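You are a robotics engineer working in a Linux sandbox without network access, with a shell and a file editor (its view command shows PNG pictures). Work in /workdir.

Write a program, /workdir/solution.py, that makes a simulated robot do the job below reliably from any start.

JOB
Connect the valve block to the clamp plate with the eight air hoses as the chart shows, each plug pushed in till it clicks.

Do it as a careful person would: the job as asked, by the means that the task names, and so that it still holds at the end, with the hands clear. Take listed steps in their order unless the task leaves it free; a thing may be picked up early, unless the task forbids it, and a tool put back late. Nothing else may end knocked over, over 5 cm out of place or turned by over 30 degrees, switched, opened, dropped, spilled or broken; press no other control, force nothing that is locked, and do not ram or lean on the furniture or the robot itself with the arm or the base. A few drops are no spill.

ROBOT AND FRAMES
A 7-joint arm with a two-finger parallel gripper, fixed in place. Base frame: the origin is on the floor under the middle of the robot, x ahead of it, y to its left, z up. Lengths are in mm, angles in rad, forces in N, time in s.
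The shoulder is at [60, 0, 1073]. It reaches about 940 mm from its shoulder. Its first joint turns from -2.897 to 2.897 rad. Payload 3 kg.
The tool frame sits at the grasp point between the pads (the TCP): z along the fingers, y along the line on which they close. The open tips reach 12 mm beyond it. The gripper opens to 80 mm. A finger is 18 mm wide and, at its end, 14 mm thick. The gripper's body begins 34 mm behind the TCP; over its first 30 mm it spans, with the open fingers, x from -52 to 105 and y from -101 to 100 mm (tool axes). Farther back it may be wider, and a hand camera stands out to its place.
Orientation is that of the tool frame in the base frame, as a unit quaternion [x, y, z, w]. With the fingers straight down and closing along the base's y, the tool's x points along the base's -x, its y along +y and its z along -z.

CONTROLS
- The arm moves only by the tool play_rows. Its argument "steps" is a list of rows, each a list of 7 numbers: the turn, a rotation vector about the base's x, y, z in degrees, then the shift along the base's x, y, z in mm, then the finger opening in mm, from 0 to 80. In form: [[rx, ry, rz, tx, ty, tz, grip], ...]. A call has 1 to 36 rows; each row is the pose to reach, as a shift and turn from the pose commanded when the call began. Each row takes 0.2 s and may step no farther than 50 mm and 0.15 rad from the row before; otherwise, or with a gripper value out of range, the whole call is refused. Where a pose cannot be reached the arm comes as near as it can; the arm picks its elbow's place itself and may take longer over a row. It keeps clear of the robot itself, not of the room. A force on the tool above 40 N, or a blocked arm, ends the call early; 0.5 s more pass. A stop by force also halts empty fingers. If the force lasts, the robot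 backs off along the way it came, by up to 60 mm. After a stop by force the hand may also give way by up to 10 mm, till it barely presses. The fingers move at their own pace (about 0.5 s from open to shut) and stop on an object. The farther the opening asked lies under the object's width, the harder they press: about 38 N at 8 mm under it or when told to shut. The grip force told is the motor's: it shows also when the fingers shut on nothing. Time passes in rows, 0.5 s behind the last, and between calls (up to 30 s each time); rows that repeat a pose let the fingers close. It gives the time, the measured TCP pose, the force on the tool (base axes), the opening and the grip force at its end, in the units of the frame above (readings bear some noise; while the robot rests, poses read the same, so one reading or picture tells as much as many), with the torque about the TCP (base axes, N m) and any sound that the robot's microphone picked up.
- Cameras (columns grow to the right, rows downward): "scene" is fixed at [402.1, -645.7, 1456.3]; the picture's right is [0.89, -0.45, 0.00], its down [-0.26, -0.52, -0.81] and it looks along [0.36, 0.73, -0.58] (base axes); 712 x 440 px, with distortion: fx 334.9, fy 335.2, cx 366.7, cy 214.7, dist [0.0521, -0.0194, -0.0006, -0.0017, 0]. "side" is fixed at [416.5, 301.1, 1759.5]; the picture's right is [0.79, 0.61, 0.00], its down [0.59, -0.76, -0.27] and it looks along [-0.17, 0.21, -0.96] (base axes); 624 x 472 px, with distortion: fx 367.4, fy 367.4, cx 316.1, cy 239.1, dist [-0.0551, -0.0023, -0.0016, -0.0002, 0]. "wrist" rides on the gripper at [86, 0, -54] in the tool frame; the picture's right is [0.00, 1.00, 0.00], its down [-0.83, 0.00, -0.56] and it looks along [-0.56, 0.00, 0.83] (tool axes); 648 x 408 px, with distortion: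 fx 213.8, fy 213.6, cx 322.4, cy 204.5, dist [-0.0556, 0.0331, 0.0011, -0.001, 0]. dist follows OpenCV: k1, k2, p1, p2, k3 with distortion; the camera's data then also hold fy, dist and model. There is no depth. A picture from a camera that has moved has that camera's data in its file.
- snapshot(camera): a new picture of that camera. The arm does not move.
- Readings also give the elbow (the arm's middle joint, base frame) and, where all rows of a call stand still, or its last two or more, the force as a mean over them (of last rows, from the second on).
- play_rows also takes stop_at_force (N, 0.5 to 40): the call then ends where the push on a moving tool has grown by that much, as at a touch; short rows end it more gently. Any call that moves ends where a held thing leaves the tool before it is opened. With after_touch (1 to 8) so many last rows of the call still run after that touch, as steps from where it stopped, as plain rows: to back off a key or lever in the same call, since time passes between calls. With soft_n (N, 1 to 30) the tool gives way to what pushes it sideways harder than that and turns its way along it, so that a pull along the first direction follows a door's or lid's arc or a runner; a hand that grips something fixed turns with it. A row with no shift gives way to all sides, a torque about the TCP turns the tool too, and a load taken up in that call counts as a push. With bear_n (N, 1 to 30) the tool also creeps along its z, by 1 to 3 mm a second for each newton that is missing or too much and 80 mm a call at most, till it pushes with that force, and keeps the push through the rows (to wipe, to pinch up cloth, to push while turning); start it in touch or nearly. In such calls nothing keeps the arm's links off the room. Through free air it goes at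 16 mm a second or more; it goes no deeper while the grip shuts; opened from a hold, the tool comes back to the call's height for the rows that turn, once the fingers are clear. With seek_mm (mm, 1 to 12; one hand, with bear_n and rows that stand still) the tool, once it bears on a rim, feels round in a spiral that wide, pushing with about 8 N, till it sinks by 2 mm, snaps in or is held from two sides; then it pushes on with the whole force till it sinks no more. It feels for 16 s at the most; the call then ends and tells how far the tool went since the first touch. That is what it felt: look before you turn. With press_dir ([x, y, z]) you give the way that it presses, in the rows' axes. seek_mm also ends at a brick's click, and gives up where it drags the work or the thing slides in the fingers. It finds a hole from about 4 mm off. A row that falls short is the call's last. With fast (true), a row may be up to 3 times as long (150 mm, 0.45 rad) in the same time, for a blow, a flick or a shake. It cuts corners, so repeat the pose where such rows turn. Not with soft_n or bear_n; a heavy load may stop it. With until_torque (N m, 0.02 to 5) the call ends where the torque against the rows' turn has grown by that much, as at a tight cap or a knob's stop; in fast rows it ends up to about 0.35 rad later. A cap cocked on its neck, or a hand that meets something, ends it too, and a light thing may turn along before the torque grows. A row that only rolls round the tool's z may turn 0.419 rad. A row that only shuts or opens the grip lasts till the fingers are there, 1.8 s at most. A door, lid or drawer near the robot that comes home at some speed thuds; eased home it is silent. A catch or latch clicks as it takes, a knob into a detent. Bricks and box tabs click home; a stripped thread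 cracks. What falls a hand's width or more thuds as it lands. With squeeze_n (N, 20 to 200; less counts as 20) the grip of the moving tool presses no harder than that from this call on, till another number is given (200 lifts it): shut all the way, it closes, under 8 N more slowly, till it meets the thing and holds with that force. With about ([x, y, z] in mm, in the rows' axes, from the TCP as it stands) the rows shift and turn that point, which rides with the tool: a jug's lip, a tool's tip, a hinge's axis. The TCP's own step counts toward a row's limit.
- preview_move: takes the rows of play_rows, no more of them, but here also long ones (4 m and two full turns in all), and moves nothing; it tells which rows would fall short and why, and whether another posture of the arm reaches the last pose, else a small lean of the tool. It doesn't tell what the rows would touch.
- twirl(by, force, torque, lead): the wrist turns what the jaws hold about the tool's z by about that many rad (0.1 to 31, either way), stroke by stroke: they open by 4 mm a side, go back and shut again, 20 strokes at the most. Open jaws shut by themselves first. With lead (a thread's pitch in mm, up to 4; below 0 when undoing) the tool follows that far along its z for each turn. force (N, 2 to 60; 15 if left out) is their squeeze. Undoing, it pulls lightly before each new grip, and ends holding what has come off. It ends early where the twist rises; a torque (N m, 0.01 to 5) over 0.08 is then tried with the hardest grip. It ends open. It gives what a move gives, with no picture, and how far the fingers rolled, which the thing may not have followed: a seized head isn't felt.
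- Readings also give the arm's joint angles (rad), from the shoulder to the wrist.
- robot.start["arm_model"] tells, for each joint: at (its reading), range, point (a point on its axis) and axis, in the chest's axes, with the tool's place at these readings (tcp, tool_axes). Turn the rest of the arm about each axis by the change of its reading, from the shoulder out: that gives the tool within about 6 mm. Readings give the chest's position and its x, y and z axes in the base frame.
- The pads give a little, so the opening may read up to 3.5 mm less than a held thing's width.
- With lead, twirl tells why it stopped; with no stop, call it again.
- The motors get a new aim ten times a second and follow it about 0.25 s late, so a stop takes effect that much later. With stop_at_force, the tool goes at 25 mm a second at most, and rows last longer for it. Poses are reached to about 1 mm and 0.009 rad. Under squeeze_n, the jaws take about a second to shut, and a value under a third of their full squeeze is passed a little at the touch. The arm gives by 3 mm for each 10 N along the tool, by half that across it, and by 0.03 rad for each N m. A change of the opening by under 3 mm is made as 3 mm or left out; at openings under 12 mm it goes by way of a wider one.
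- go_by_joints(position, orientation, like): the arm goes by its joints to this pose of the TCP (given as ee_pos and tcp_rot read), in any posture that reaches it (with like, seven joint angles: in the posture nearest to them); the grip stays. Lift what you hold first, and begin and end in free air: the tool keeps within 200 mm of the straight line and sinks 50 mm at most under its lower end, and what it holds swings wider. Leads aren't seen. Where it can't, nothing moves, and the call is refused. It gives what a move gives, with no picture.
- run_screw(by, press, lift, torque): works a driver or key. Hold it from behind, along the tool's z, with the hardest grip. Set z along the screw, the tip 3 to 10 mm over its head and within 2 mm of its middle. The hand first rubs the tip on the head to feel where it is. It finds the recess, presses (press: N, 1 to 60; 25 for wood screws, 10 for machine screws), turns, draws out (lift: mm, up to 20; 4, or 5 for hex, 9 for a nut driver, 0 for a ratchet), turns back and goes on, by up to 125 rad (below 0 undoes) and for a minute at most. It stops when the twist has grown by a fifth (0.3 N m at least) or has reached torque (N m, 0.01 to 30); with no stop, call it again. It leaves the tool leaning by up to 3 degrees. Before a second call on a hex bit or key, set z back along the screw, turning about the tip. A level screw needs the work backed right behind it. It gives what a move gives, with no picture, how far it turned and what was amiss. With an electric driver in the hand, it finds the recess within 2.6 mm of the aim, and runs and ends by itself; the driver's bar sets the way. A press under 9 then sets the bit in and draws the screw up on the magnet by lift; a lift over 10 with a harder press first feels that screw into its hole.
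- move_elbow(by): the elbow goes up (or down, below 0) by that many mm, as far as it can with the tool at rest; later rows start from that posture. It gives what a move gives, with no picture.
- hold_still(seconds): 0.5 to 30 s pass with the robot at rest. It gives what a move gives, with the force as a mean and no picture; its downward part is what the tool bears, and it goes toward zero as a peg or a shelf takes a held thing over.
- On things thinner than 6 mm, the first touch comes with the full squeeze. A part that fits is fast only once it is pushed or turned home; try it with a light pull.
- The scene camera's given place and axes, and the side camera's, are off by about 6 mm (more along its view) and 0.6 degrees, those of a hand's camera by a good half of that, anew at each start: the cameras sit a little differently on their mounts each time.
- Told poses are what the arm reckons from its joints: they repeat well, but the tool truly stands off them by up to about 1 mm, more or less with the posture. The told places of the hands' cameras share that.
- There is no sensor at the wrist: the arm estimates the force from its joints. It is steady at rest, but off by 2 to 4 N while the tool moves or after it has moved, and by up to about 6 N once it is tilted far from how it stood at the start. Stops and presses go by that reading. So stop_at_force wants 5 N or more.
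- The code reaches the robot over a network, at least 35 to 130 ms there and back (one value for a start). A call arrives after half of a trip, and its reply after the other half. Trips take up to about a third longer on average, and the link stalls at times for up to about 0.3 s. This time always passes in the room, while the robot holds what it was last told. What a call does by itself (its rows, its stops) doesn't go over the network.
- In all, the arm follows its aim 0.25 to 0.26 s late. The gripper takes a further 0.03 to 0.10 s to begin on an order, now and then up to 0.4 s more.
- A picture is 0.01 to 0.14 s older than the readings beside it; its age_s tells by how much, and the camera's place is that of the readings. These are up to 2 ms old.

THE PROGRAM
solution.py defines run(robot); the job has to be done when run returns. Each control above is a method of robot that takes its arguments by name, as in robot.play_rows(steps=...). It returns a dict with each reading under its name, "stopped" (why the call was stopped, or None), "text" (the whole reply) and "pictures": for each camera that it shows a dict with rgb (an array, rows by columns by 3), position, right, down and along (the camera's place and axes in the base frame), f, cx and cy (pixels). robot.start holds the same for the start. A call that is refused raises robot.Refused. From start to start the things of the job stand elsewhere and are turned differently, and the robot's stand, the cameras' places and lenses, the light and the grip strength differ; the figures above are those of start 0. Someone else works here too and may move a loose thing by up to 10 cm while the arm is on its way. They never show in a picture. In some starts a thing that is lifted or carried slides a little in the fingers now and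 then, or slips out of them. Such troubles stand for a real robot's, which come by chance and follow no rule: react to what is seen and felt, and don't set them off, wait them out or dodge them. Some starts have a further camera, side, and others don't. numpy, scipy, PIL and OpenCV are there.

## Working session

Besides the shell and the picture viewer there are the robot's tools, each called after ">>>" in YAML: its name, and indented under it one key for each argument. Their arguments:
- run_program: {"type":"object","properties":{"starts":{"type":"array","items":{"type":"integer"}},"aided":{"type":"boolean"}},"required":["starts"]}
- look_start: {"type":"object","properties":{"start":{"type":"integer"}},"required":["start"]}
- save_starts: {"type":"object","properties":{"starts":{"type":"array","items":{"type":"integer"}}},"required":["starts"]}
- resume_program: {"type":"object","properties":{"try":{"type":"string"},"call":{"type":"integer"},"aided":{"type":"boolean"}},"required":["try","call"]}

Start 0 reads:
t: 0.0
ee_pos: [453.8, 212.4, 1115.2]
tcp_rot: [0.0, 1.0, -0.001, 0.0]
force: [0.0, 0.0, 0.0]
torque: [0.0, 0.0, 0.0]
opening: 80.0
grip_force: 0.0
joint angles: [0.482, -0.333, 0.01, 2.311, 0.003, 1.166, 0.49]
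elbow: [36.9, -11.1, 1399.2]
chest position: [0.0, 0.1, 1072.8]
chest axes: [[1.0, 0.0004, 0.0], [-0.0004, 1.0, 0.0], [0.0, 0.0, 1.0]]
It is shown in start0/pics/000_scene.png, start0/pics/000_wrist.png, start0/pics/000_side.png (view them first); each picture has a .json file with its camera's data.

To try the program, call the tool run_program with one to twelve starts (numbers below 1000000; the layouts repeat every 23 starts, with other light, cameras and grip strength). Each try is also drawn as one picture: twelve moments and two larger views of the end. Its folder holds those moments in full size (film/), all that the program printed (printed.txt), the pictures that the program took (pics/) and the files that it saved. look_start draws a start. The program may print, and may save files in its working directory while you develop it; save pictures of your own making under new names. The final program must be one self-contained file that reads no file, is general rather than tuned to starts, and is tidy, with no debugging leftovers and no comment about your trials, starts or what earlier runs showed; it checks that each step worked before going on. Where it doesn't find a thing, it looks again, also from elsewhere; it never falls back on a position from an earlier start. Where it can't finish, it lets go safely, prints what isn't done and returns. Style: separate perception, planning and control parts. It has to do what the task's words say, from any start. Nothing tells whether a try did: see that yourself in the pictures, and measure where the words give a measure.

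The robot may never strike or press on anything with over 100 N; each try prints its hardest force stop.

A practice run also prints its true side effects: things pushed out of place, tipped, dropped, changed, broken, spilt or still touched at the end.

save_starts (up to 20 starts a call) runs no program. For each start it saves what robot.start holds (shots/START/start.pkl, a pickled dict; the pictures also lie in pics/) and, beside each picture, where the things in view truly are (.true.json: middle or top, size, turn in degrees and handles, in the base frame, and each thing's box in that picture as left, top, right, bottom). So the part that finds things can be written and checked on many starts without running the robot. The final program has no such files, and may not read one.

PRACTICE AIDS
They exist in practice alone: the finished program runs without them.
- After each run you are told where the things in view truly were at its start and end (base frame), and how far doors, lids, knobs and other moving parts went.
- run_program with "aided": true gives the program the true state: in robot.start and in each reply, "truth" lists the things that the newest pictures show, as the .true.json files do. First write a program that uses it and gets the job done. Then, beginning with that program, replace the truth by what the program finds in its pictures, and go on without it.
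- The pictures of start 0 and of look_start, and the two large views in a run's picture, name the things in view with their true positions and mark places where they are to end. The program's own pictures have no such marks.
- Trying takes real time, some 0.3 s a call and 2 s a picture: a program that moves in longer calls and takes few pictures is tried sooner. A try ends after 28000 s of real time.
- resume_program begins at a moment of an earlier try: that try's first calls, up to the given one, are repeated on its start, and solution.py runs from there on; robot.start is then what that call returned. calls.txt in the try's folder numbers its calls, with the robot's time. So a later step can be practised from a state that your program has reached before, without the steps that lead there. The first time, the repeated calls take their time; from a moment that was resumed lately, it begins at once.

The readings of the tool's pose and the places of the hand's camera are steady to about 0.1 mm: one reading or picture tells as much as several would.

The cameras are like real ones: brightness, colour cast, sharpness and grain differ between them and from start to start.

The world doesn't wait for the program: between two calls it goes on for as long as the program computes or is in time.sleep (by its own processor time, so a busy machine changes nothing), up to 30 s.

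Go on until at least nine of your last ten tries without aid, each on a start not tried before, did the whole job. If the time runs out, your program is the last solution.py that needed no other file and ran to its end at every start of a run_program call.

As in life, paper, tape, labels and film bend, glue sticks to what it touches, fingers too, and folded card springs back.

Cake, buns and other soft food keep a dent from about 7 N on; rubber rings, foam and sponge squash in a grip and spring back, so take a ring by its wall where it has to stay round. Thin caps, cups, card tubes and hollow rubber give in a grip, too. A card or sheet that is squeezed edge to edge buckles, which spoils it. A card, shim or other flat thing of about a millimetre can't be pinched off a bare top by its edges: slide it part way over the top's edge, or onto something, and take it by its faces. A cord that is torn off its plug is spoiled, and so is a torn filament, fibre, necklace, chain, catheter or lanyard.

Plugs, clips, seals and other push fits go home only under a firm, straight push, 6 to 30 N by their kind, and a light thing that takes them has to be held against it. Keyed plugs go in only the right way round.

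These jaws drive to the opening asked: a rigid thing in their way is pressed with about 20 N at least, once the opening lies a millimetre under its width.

```bash
cd /workdir; ls -laR . | head -50; cat start0/pics/*.json; nproc; free -g; python3 -c "import cv2, scipy, numpy; print(cv2.__version__, scipy.__version__, numpy.__version__)"; pip list 2>/dev/null
```

```text
.:
total 16
drwxr-xr-x  4 agent agent 4096 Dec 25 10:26 .
drwxr-xr-x 22 root  root  4096 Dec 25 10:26 ..
drwxr-xr-x  2 agent agent 4096 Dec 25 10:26 pics
drwxr-xr-x  3 agent agent 4096 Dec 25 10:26 start0

./pics:
total 8
drwxr-xr-x 2 agent agent 4096 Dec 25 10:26 .
drwxr-xr-x 4 agent agent 4096 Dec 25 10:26 ..

./start0:
total 12
drwxr-xr-x 3 agent agent 4096 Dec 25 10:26 .
drwxr-xr-x 4 agent agent 4096 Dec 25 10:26 ..
drwxr-xr-x 2 agent agent 4096 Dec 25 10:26 pics

./start0/pics:
total 1280
drwxr-xr-x 2 agent agent   4096 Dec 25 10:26 .
drwxr-xr-x 3 agent agent   4096 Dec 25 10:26 ..
-rw-r--r-- 1 agent agent    277 Jan  1  1970 000_scene.json
-rw-r--r-- 1 agent agent 381307 Jan  1  1970 000_scene.png
-rw-r--r-- 1 agent agent    276 Jan  1  1970 000_side.json
-rw-r--r-- 1 agent agent 496253 Jan  1  1970 000_side.png
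-rw-r--r-- 1 agent agent    273 Jan  1  1970 000_wrist.json
-rw-r--r-- 1 agent agent 403303 Jan  1  1970 000_wrist.png
{"position": [402.1, -645.7, 1456.3], "right": [0.8942, -0.4477, 0.0], "down": [-0.2612, -0.5218, -0.8121], "along": [0.3635, 0.7262, -0.5836], "f": 334.9, "cx": 366.7, "cy": 214.7, "fy": 335.2, "dist": [0.0521, -0.0194, -0.0006, -0.0017, 0], "model": "radial", "age_s": 0.024}{"position": [416.5, 301.1, 1759.5], "right": [0.7911, 0.6117, 0.0], "down": [0.5887, -0.7614, -0.2715], "along": [-0.1661, 0.2148, -0.9624], "f": 367.4, "cx": 316.1, "cy": 239.1, "fy": 367.4, "dist": [-0.0551, -0.0023, -0.0016, -0.0002, 0], "model": "radial", "age_s": 0.036}{"position": [367.0, 213.2, 1169.8], "right": [-0.0009, 1.0, -0.0012], "down": [0.8275, 0.0014, 0.5615], "along": [0.5615, -0.0005, -0.8275], "f": 213.8, "cx": 322.4, "cy": 204.5, "fy": 213.6, "dist": [-0.0556, 0.0331, 0.0011, -0.001, 0], "model": "radial", "age_s": 0.054}2
               total        used        free      shared  buff/cache   available
Mem:               3           0           3           0           0           3
Swap:              0           0           0
4.12.0 1.16.1 2.3.5
```

View /workdir/start0/pics/000_scene.png

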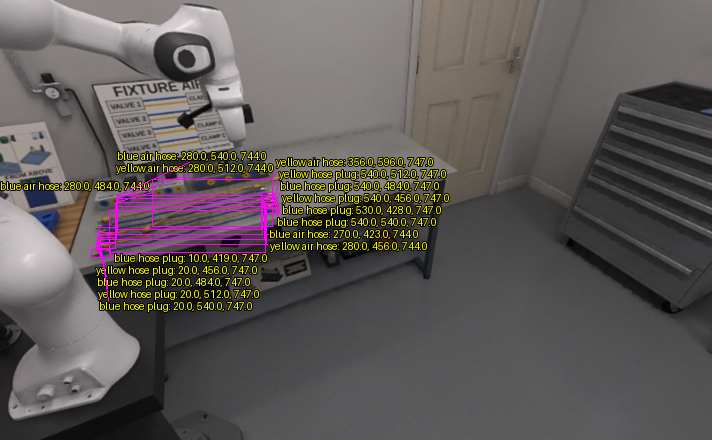

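View /workdir/start0/pics/000_wrist.png

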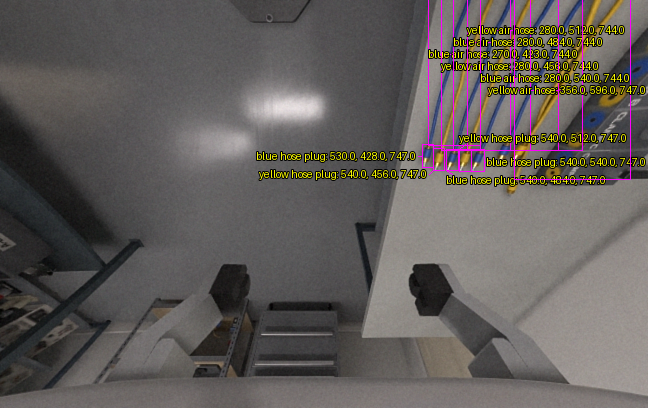

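View /workdir/start0/pics/000_side.png

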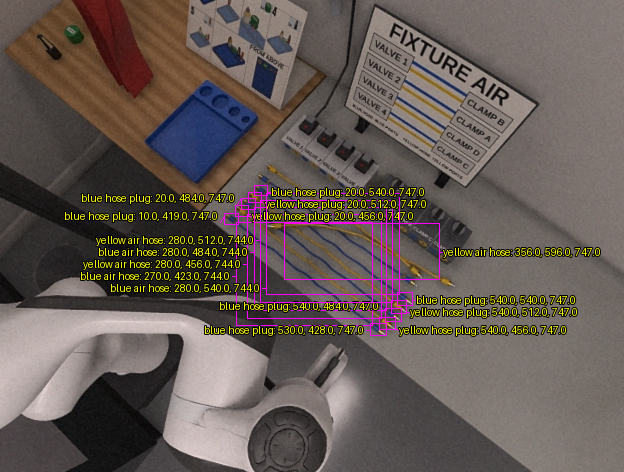

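>>> save_starts:
  starts: [0,1,2,3,4,5,6,7,8,9,10,11,12,13,14,15,16,17,18,19]

```text
shots/0: start.pkl, pics/000_scene.true.json, pics/000_wrist.true.json, pics/000_side.true.json
shots/1: start.pkl, pics/000_scene.true.json, pics/000_wrist.true.json, pics/000_side.true.json
shots/2: start.pkl, pics/000_scene.true.json, pics/000_wrist.true.json, pics/000_side.true.json
shots/3: start.pkl, pics/000_scene.true.json, pics/000_wrist.true.json, pics/000_side.true.json
shots/4: start.pkl, pics/000_scene.true.json, pics/000_wrist.true.json, pics/000_side.true.json
shots/5: start.pkl, pics/000_scene.true.json, pics/000_wrist.true.json, pics/000_side.true.json
shots/6: start.pkl, pics/000_scene.true.json, pics/000_wrist.true.json, pics/000_side.true.json
shots/7: start.pkl, pics/000_scene.true.json, pics/000_wrist.true.json, pics/000_side.true.json
shots/8: start.pkl, pics/000_scene.true.json, pics/000_wrist.true.json, pics/000_side.true.json
shots/9: start.pkl, pics/000_scene.true.json, pics/000_wrist.true.json, pics/000_side.true.json
shots/10: start.pkl, pics/000_scene.true.json, pics/000_wrist.true.json, pics/000_side.true.json
shots/11: start.pkl, pics/000_scene.true.json, pics/000_wrist.true.json, pics/000_side.true.json
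shots/12: start.pkl, pics/000_scene.true.json, pics/000_wrist.true.json, pics/000_side.true.json
shots/13: start.pkl, pics/000_scene.true.json, pics/000_wrist.true.json, pics/000_side.true.json
shots/14: start.pkl, pics/000_scene.true.json, pics/000_wrist.true.json, pics/000_side.true.json
shots/15: start.pkl, pics/000_scene.true.json, pics/000_wrist.true.json, pics/000_side.true.json
shots/16: start.pkl, pics/000_scene.true.json, pics/000_wrist.true.json, pics/000_side.true.json
shots/17: start.pkl, pics/000_scene.true.json, pics/000_wrist.true.json, pics/000_side.true.json
shots/18: start.pkl, pics/000_scene.true.json, pics/000_wrist.true.json, pics/000_side.true.json
shots/19: start.pkl, pics/000_scene.true.json, pics/000_wrist.true.json, pics/000_side.true.json
```

>>> look_start:
  start: 1

```text
t: 0.0
ee_pos: [-181.3, 525.0, 1074.5]
tcp_rot: [0.0, 1.0, 0.0, 0.0]
force: [0.0, 0.0, 0.0]
torque: [0.0, 0.0, 0.0]
opening: 79.9
grip_force: 0.1
joint angles: [2.201, 0.089, -0.204, 1.951, 0.021, 1.103, 1.988]
elbow: [10.2, 98.0, 1381.2]
chest position: [-0.1, 0.2, 1073.1]
chest axes: [[1.0, 0.0, 0.0], [0.0, 1.0, 0.0], [0.0, 0.0, 1.0]]
pictures: runs/002_start1/pics/000_scene.png, runs/002_start1/pics/000_wrist.png, runs/002_start1/pics/000_side.png
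```

>>> save_starts:
  starts: [20,21,22]

```text
shots/20: start.pkl, pics/000_scene.true.json, pics/000_wrist.true.json, pics/000_side.true.json
shots/21: start.pkl, pics/000_scene.true.json, pics/000_wrist.true.json, pics/000_side.true.json
shots/22: start.pkl, pics/000_scene.true.json, pics/000_wrist.true.json, pics/000_side.true.json
```

```bash
cd /workdir; ls shots/0 shots/0/pics; python3 -c "
import pickle
d=pickle.load(open('shots/0/start.pkl','rb'))
for k,v in d.items():
    if k=='pictures':
        for c,p in v.items(): print(c,{a:(b if a!='rgb' else b.shape) for a,b in p.items()})
    else: print(k,v)
"; cat shots/0/pics/000_side.true.json
```

```text
shots/0:
pics
start.pkl

shots/0/pics:
000_scene.json
000_scene.png
000_scene.true.json
000_side.json
000_side.png
000_side.true.json
000_wrist.json
000_wrist.png
000_wrist.true.json
stopped None
text t: 0.0
ee_pos: [453.8, 212.4, 1115.2]
tcp_rot: [0.0, 1.0, -0.001, 0.0]
force: [0.0, 0.0, 0.0]
torque: [0.0, 0.0, 0.0]
opening: 80.0
grip_force: 0.0
joint angles: [0.482, -0.333, 0.01, 2.311, 0.003, 1.166, 0.49]
elbow: [36.9, -11.1, 1399.2]
chest position: [0.0, 0.1, 1072.8]
chest axes: [[1.0, 0.0004, 0.0], [-0.0004, 1.0, 0.0], [0.0, 0.0, 1.0]]
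t 0.0
ee_pos [453.8, 212.4, 1115.2]
tcp_rot [0.0, 1.0, -0.001, 0.0]
force [0.0, 0.0, 0.0]
torque [0.0, 0.0, 0.0]
opening 80.0
grip_force 0.0
joint angles [0.482, -0.333, 0.01, 2.311, 0.003, 1.166, 0.49]
elbow [36.9, -11.1, 1399.2]
chest position [0.0, 0.1, 1072.8]
chest axes [[1.0, 0.0004, 0.0], [-0.0004, 1.0, 0.0], [0.0, 0.0, 1.0]]
scene {'position': array([ 402.1, -645.7, 1456.3]), 'right': array([ 0.8942, -0.4477,  0.    ]), 'down': array([-0.2612, -0.5218, -0.8121]), 'along': array([ 0.3635,  0.7262, -0.5836]), 'f': 334.9, 'cx': 366.7, 'cy': 214.7, 'fy': 335.2, 'dist': array([ 0.0521, -0.0194, -0.0006, -0.0017,  0.    ]), 'model': 'radial', 'age_s': 0.024, 'rgb': (440, 712, 3)}
wrist {'position': array([ 367. ,  213.2, 1169.8]), 'right': array([-9.0e-04,  1.0e+00, -1.2e-03]), 'down': array([0.8275, 0.0014, 0.5615]), 'along': array([ 5.615e-01, -5.000e-04, -8.275e-01]), 'f': 213.8, 'cx': 322.4, 'cy': 204.5, 'fy': 213.6, 'dist': array([-0.0556,  0.0331,  0.0011, -0.001 ,  0.    ]), 'model': 'radial', 'age_s': 0.054, 'rgb': (408, 648, 3)}
side {'position': array([ 416.5,  301.1, 1759.5]), 'right': array([0.7911, 0.6117, 0.    ]), 'down': array([ 0.5887, -0.7614, -0.2715]), 'along': array([-0.1661,  0.2148, -0.9624]), 'f': 367.4, 'cx': 316.1, 'cy': 239.1, 'fy': 367.4, 'dist': array([-0.0551, -0.0023, -0.0016, -0.0002,  0.    ]), 'model': 'radial', 'age_s': 0.036, 'rgb': (472, 624, 3)}
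arm_model {'at': [0.48223, -0.33371, 0.01117, 2.31151, 0.00332, 1.16501, 0.49114], 'range': [[-2.86234, 2.86234], [-1.72788, 1.72788], [-2.86234, 2.86234], [0.10472, 3.03687], [-2.86234, 2.86234], [-0.57596, 3.12414], [-3.64774, 2.07694]], 'point': [[60.0, 0.0, 0.0], [60.0, 0.0, 0.0], [-31.7, -48.0, 298.6], [36.9, -11.0, 325.6], [376.5, 171.0, 249.3], [376.5, 171.0, 249.3], [454.0, 212.4, 142.2]], 'axis': [[0.0, 0.0, 1.0], [-0.4637, 0.886, 0.0], [-0.2902, -0.1519, 0.9448], [-0.4731, 0.881, -0.0037], [0.8097, 0.4331, -0.3959], [-0.4719, 0.8816, -0.0007], [-0.0009, -0.0012, -1.0]], 'slides': [False, False, False, False, False, False, False], 'tcp': [453.9, 212.3, 42.2], 'tool_axes': [[-1.0, -0.0003, 0.0009], [-0.0003, 1.0, -0.0012], [-0.0009, -0.0012, -1.0]]}
{"time_s": 0.0, "things": [{"name": "blue air hose", "centre": [270.0, 423.0, 744.0], "corners": [[32.0, 419.0, 747.0], [32.0, 419.0, 747.0], [508.0, 427.0, 747.0], [508.0, 427.0, 747.0]], "top_z": 748.0, "box": [236, 222, 372, 325]}, {"name": "blue hose plug", "centre": [10.0, 419.0, 747.0], "size": [15.0, 15.0, 48.0], "yaw": -89.0, "tilt": 90, "foot_top_z": [740.0, 755.0], "box": [224, 213, 238, 224]}, {"name": "blue hose plug", "centre": [530.0, 428.0, 747.0], "size": [15.0, 15.0, 48.0], "yaw": -90.0, "tilt": 90, "foot_top_z": [740.0, 755.0], "box": [370, 323, 386, 335]}, {"name": "yellow air hose", "centre": [280.0, 456.0, 744.0], "corners": [[42.0, 456.0, 747.0], [42.0, 456.0, 747.0], [518.0, 456.0, 747.0], [518.0, 456.0, 747.0]], "top_z": 748.0, "box": [247, 214, 381, 318]}, {"name": "yellow hose plug", "centre": [20.0, 456.0, 747.0], "size": [15.0, 15.0, 48.0], "yaw": -92.0, "tilt": 90, "foot_top_z": [740.0, 755.0], "box": [235, 205, 248, 216]}, {"name": "yellow hose plug", "centre": [540.0, 456.0, 747.0], "size":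 [15.0, 15.0, 48.0], "yaw": -92.0, "tilt": 90, "foot_top_z": [740.0, 755.0], "box": [379, 317, 395, 329]}, {"name": "blue air hose", "centre": [280.0, 484.0, 744.0], "corners": [[42.0, 484.0, 747.0], [42.0, 484.0, 747.0], [518.0, 484.0, 747.0], [518.0, 484.0, 747.0]], "top_z": 748.0, "box": [254, 207, 386, 310]}, {"name": "blue hose plug", "centre": [20.0, 484.0, 747.0], "size": [15.0, 15.0, 48.0], "yaw": -95.0, "tilt": 90, "foot_top_z": [740.0, 755.0], "box": [241, 198, 255, 209]}, {"name": "blue hose plug", "centre": [540.0, 484.0, 747.0], "size": [15.0, 15.0, 48.0], "yaw": -107.0, "tilt": 90, "foot_top_z": [740.0, 755.0], "box": [385, 308, 401, 321]}, {"name": "yellow air hose", "centre": [280.0, 512.0, 744.0], "corners": [[42.0, 512.0, 747.0], [42.0, 512.0, 747.0], [518.0, 512.0, 747.0], [518.0, 512.0, 747.0]], "top_z": 748.0, "box": [260, 200, 392, 302]}, {"name": "yellow hose plug", "centre": [20.0, 512.0, 747.0], "size": [15.0, 15.0, 48.0], "yaw": -92.0, "tilt": 90, "foot_top_z": [740.0, 755.0], "box": [248, 192, 261, 202]}, {"name": "yellow hose plug", "centre": [540.0, 512.0, 747.0], "size": [15.0, 15.0, 48.0], "yaw": -92.0, "tilt": 90, "foot_top_z": [740.0, 755.0], "box": [391, 300, 406, 313]}, {"name": "blue air hose", "centre": [280.0, 540.0, 744.0], "corners": [[42.0, 540.0, 747.0], [42.0, 540.0, 747.0], [518.0, 540.0, 747.0], [518.0, 540.0, 747.0]], "top_z": 748.0, "box": [266, 193, 399, 294]}, {"name": "blue hose plug", "centre": [20.0, 540.0, 747.0], "size": [15.0, 15.0, 48.0], "yaw": -95.0, "tilt": 90, "foot_top_z": [740.0, 755.0], "box": [254, 185, 267, 195]}, {"name": "blue hose plug", "centre": [540.0, 540.0, 747.0], "size": [15.0, 15.0, 48.0], "yaw": -104.0, "tilt": 90, "foot_top_z": [740.0, 755.0], "box": [397, 292, 412, 305]}, {"name": "yellow air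 hose", "centre": [356.0, 596.0, 747.0], "corners": [[146.0, 495.0, 753.0], [146.0, 495.0, 753.0], [586.0, 647.0, 747.0], [586.0, 647.0, 747.0]], "top_z": 753.0, "box": [284, 223, 439, 279]}]}
```

```bash
cd /workdir; mkdir -p v; cat > mont.py <<'E'
import cv2,sys,numpy as np
def mont(files,cols,out,scale=1):
    ims=[cv2.imread(f) if isinstance(f,str) else f for f in files]
    h=max(i.shape[0] for i in ims);w=max(i.shape[1] for i in ims)
    rows=(len(ims)+cols-1)//cols
    M=np.zeros((rows*h,cols*w,3),np.uint8)
    for k,i in enumerate(ims):
        M[k//cols*h:k//cols*h+i.shape[0],k%cols*w:k%cols*w+i.shape[1]]=i
    if scale!=1: M=cv2.resize(M,None,fx=scale,fy=scale,interpolation=cv2.INTER_CUBIC if scale>1 else cv2.INTER_AREA)
    cv2.imwrite(out,M)
if __name__=='__main__':
    mont(sys.argv[4:],int(sys.argv[2]),sys.argv[1],float(sys.argv[3]))
E
python3 mont.py v/a.png 3 1 shots/{0,1,2,3,4,5,6,7,8}/pics/000_side.png
python3 mont.py v/b.png 3 1 shots/{0,1,2,3,4,5,6,7,8}/pics/000_scene.png
python3 mont.py v/c.png 3 1 shots/{0,1,2,3,4,5,6,7,8}/pics/000_wrist.png
python3 -c "
import cv2
i=cv2.imread('shots/0/pics/000_side.png')[0:350,200:560]
cv2.imwrite('v/d.png',cv2.resize(i,None,fx=4,fy=4,interpolation=cv2.INTER_CUBIC))"
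```

```text
(no output)
```

View /workdir/v/a.png

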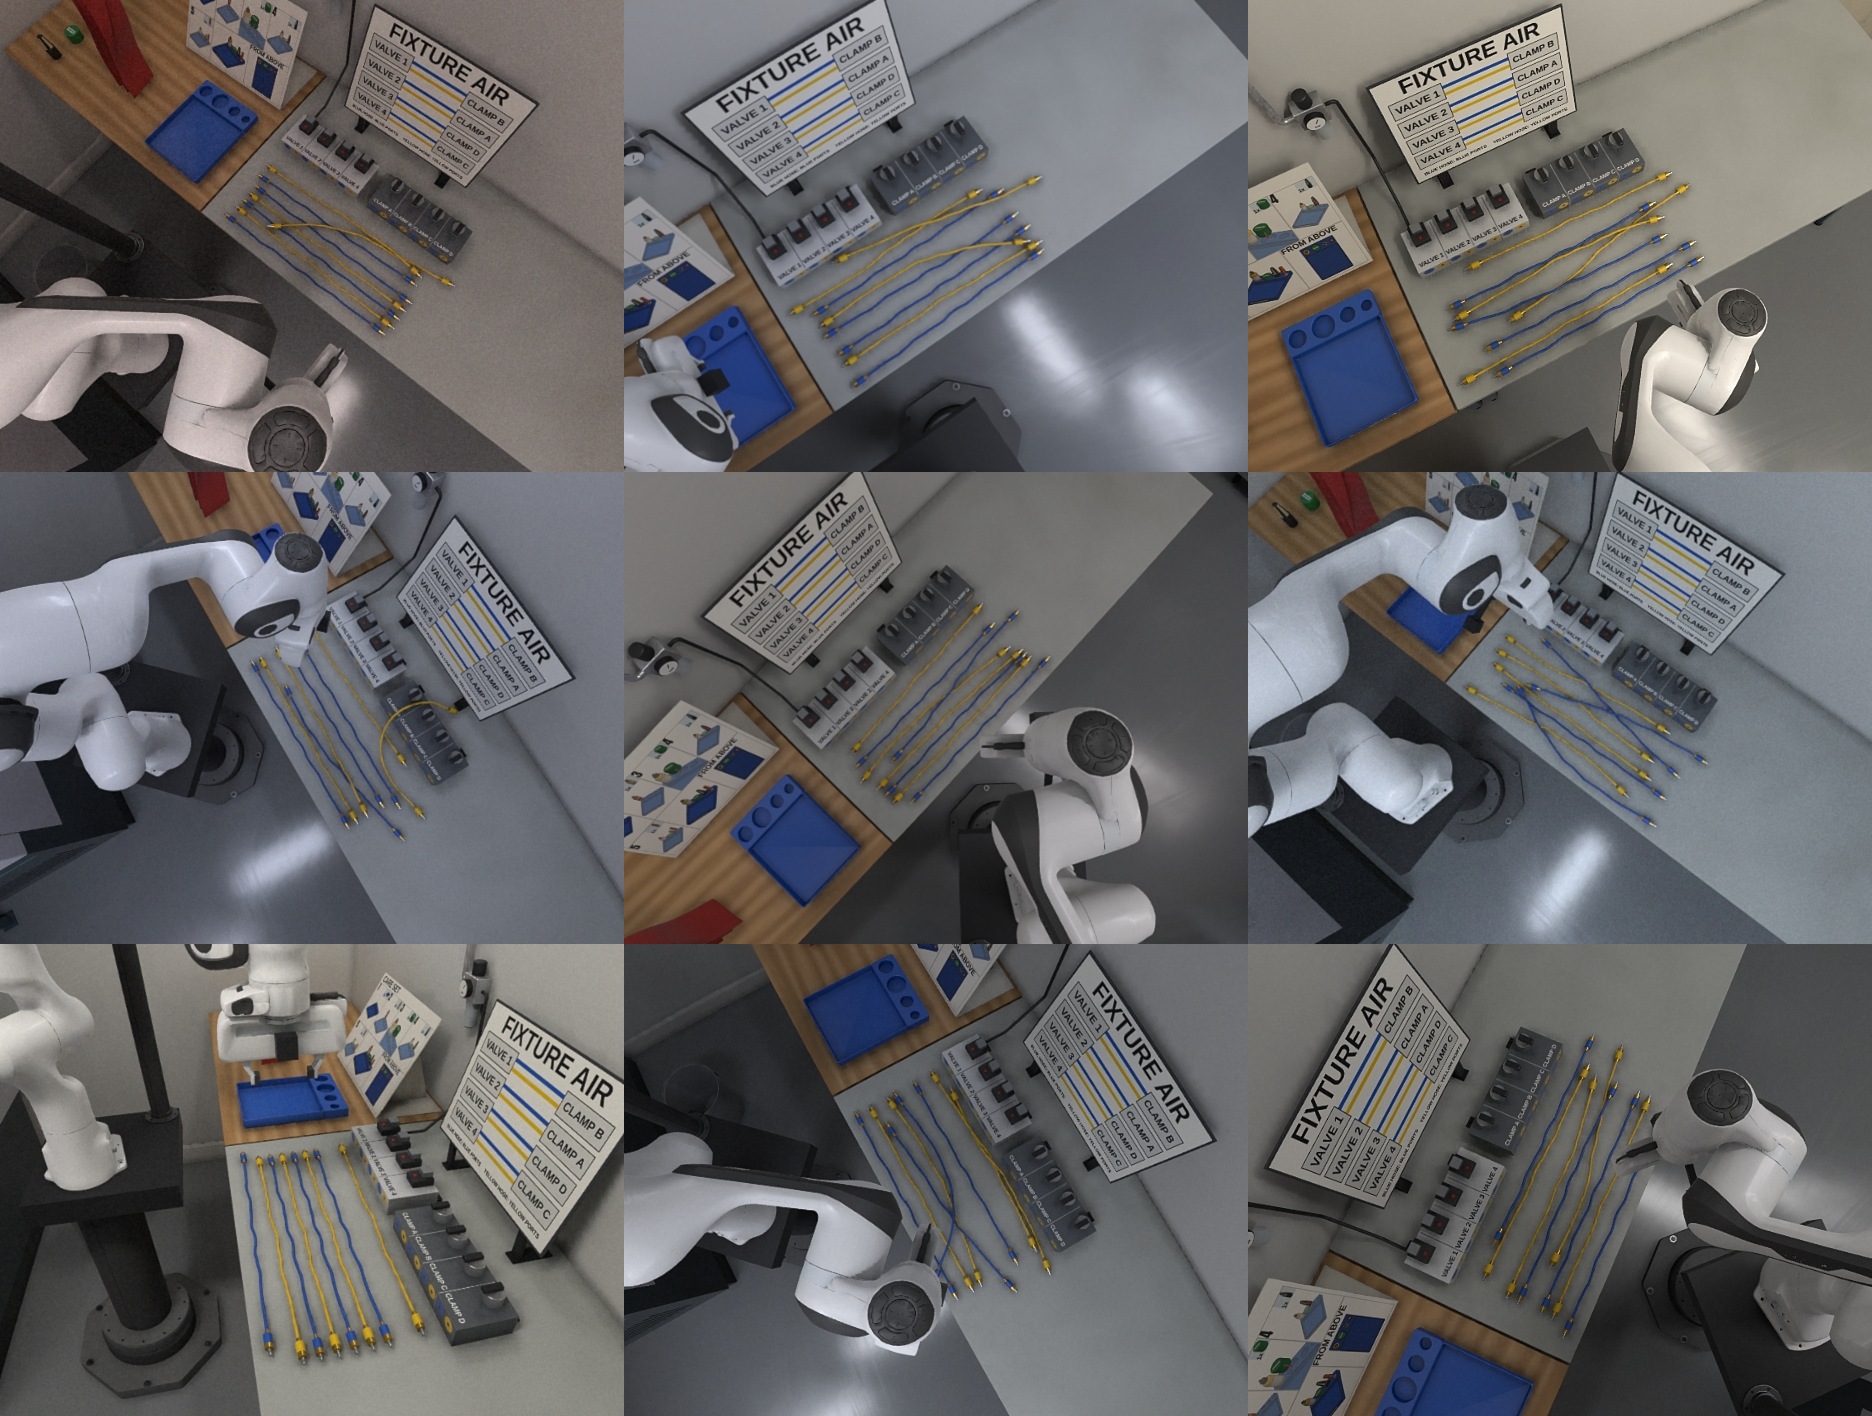

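View /workdir/v/d.png

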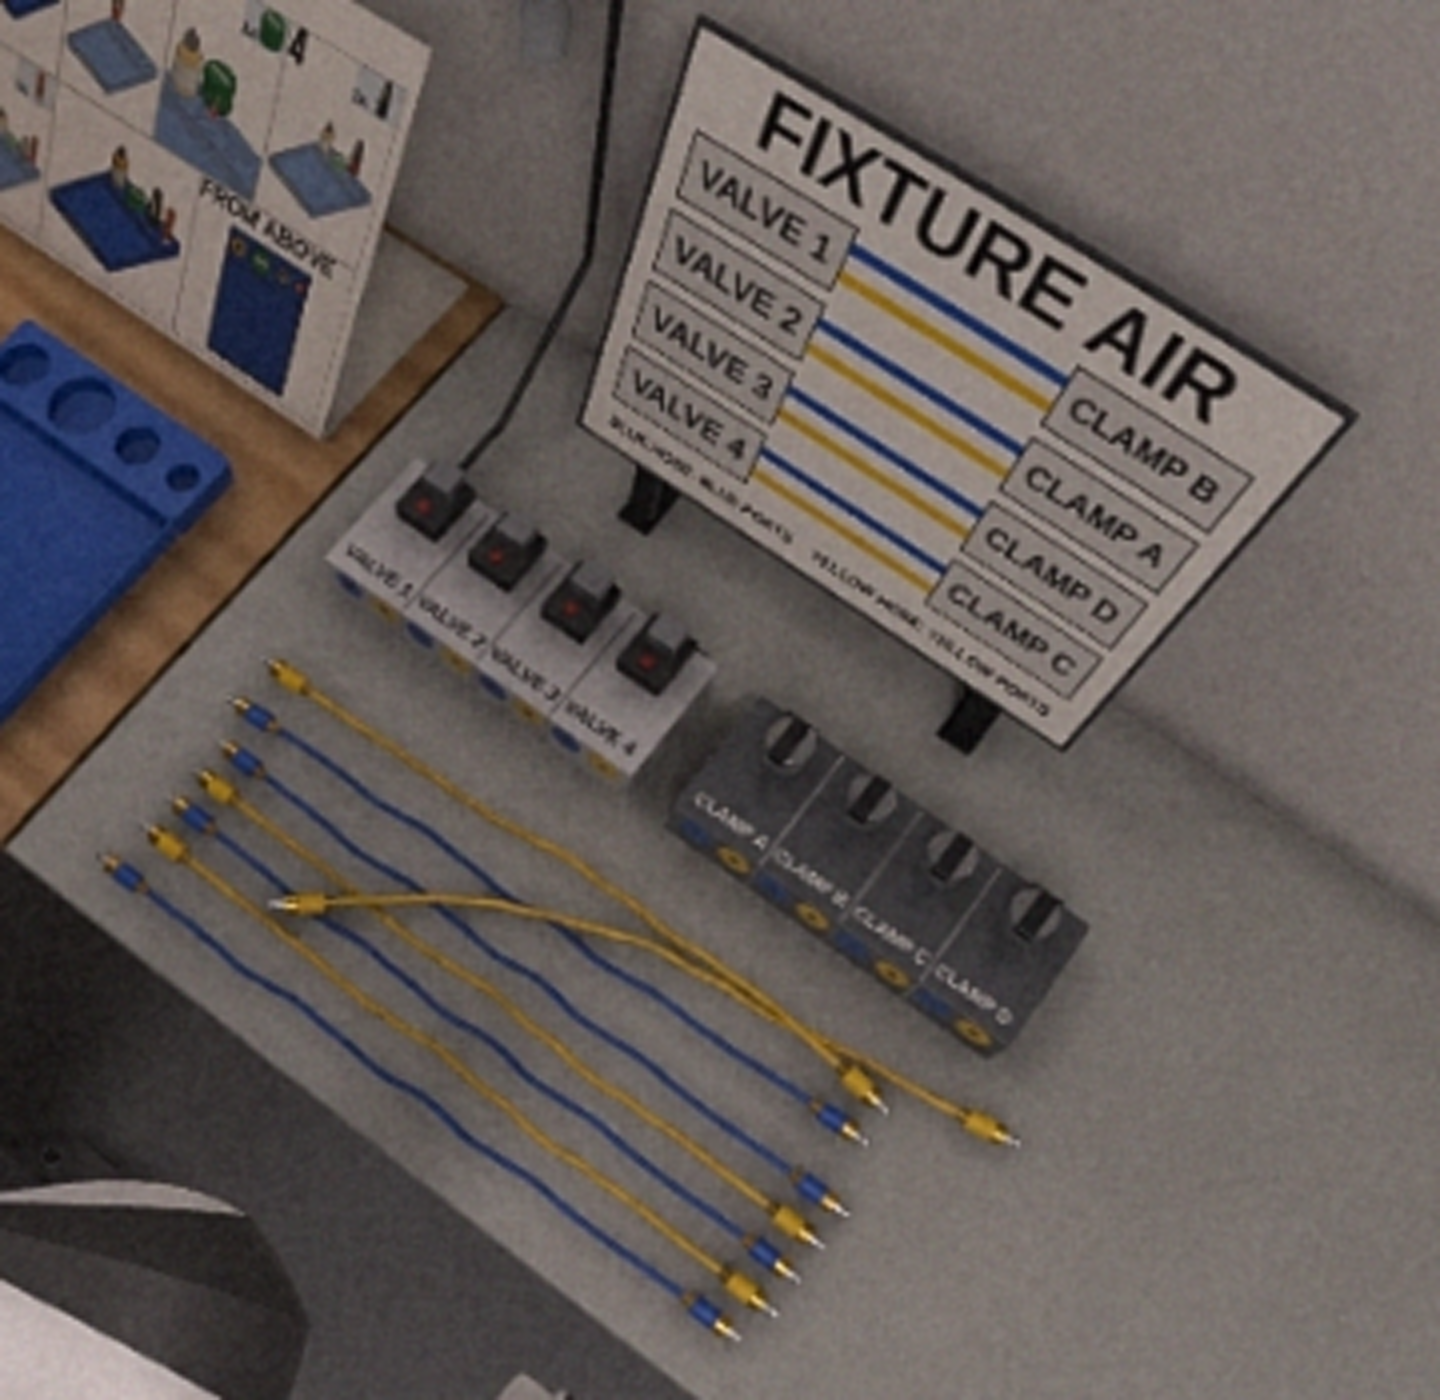

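```bash
cd /workdir; python3 mont.py v/a.png 4 0.8 shots/{9,10,11,12,13,14,15,16,17,18,19,20,21,22}/pics/000_side.png
python3 - <<'E'
import pickle,json,glob
for s in range(23):
    d=pickle.load(open(f'shots/{s}/start.pkl','rb'))
    names={}
    for f in glob.glob(f'shots/{s}/pics/*.true.json'):
        for t in json.load(open(f))['things']:
            names.setdefault(t['name'],set()).add(tuple(t['centre']))
    w=d['pictures']['wrist']
    print(s,d['ee_pos'],d['arm_model']['point'][0],d['chest position'],w['rgb'].shape,w['f'],{k:len(v) for k,v in names.items()})
E
```

```text
0 [453.8, 212.4, 1115.2] [60.0, 0.0, 0.0] [0.0, 0.1, 1072.8] (408, 648, 3) 213.8 {'blue air hose': 3, 'blue hose plug': 6, 'yellow air hose': 3, 'yellow hose plug': 4}
1 [-181.3, 525.0, 1074.5] [60.0, 0.0, 0.0] [-0.1, 0.2, 1073.1] (408, 648, 3) 213.8 {'blue air hose': 3, 'blue hose plug': 6, 'yellow air hose': 3, 'yellow hose plug': 4}
2 [398.1, 251.3, 1016.8] [60.0, 0.0, 0.0] [0.0, 0.2, 1073.1] (408, 648, 3) 213.8 {'blue air hose': 3, 'blue hose plug': 6, 'yellow air hose': 3, 'yellow hose plug': 4}
3 [402.2, 322.0, 1046.7] [60.0, 0.0, 0.0] [-0.1, 0.0, 1072.9] (408, 648, 3) 213.8 {'blue air hose': 3, 'blue hose plug': 6, 'yellow air hose': 3, 'yellow hose plug': 4}
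4 [399.6, 92.3, 1113.5] [60.0, 0.0, 0.0] [0.1, -0.1, 1072.9] (408, 648, 3) 213.8 {'blue air hose': 3, 'blue hose plug': 6, 'yellow air hose': 3, 'yellow hose plug': 4}
5 [469.6, -30.6, 1086.7] [60.0, 0.0, 0.0] [0.1, -0.0, 1073.1] (408, 648, 3) 213.8 {'blue air hose': 3, 'blue hose plug': 6, 'yellow air hose': 3, 'yellow hose plug': 4}
6 [336.5, 444.4, 1072.6] [60.0, 0.0, 0.0] [0.1, -0.1, 1073.0] (408, 648, 3) 213.8 {'blue air hose': 3, 'blue hose plug': 6, 'yellow air hose': 3, 'yellow hose plug': 4}
7 [543.9, -13.8, 1075.0] [60.0, 0.0, 0.0] [-0.0, 0.1, 1073.0] (408, 648, 3) 213.8 {'blue air hose': 3, 'blue hose plug': 6, 'yellow air hose': 3, 'yellow hose plug': 4}
8 [403.1, 236.0, 1018.8] [60.0, 0.0, 0.0] [0.1, -0.1, 1072.9] (408, 648, 3) 213.8 {'blue air hose': 3, 'blue hose plug': 6, 'yellow air hose': 3, 'yellow hose plug': 4}
9 [392.2, 121.7, 1089.0] [60.0, 0.0, 0.0] [0.1, 0.1, 1073.1] (408, 648, 3) 213.8 {'blue air hose': 3, 'blue hose plug': 6, 'yellow air hose': 3, 'yellow hose plug': 4}
10 [227.1, 333.3, 1042.9] [60.0, 0.0, 0.0] [0.1, -0.0, 1072.9] (408, 648, 3) 213.8 {'blue air hose': 3, 'blue hose plug': 6, 'yellow air hose': 3, 'yellow hose plug': 4}
11 [383.9, 297.0, 1014.3] [60.0, 0.0, 0.0] [-0.2, -0.0, 1072.9] (408, 648, 3) 213.8 {'blue air hose': 3, 'blue hose plug': 6, 'yellow air hose': 3, 'yellow hose plug': 4}
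12 [345.2, 441.1, 1060.2] [60.0, 0.0, 0.0] [0.1, 0.0, 1072.8] (408, 648, 3) 213.8 {'blue air hose': 3, 'blue hose plug': 6, 'yellow air hose': 3, 'yellow hose plug': 4}
13 [385.6, 294.8, 1025.8] [60.0, 0.0, 0.0] [-0.1, 0.0, 1072.8] (408, 648, 3) 213.8 {'blue air hose': 3, 'blue hose plug': 6, 'yellow air hose': 3, 'yellow hose plug': 4}
14 [387.6, -135.8, 1083.2] [60.0, 0.0, 0.0] [-0.1, -0.1, 1073.0] (408, 648, 3) 213.8 {'blue air hose': 3, 'blue hose plug': 6, 'yellow air hose': 3, 'yellow hose plug': 4}
15 [-20.4, 481.6, 1025.2] [60.0, 0.0, 0.0] [-0.1, -0.1, 1073.1] (408, 648, 3) 213.8 {'blue air hose': 3, 'blue hose plug': 6, 'yellow air hose': 3, 'yellow hose plug': 4}
16 [165.3, 469.1, 1106.8] [60.0, 0.0, 0.0] [0.0, 0.2, 1072.8] (408, 648, 3) 213.8 {'blue air hose': 3, 'blue hose plug': 6, 'yellow air hose': 3, 'yellow hose plug': 4}
17 [446.4, 75.7, 1068.0] [60.0, 0.0, 0.0] [-0.0, -0.0, 1073.0] (408, 648, 3) 213.8 {'blue air hose': 3, 'blue hose plug': 6, 'yellow air hose': 3, 'yellow hose plug': 4}
18 [-46.9, 483.0, 1100.0] [60.0, 0.0, 0.0] [0.2, 0.0, 1072.9] (408, 648, 3) 213.8 {'blue air hose': 3, 'blue hose plug': 6, 'yellow air hose': 3, 'yellow hose plug': 4}
19 [447.3, 305.4, 1028.7] [60.0, 0.0, 0.0] [0.0, -0.1, 1072.8] (408, 648, 3) 213.8 {'blue air hose': 3, 'blue hose plug': 6, 'yellow air hose': 3, 'yellow hose plug': 4}
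20 [-53.6, 482.0, 1105.1] [60.0, 0.0, 0.0] [0.1, 0.0, 1073.0] (408, 648, 3) 213.8 {'blue air hose': 3, 'blue hose plug': 6, 'yellow air hose': 3, 'yellow hose plug': 4}
21 [235.8, 429.2, 1110.6] [60.0, 0.0, 0.0] [-0.0, -0.0, 1072.9] (408, 648, 3) 213.8 {'blue air hose': 3, 'blue hose plug': 6, 'yellow air hose': 3, 'yellow hose plug': 4}
22 [431.0, 227.6, 1090.2] [60.0, 0.0, 0.0] [-0.0, -0.0, 1073.1] (408, 648, 3) 213.8 {'blue air hose': 3, 'blue hose plug': 6, 'yellow air hose': 3, 'yellow hose plug': 4}
```

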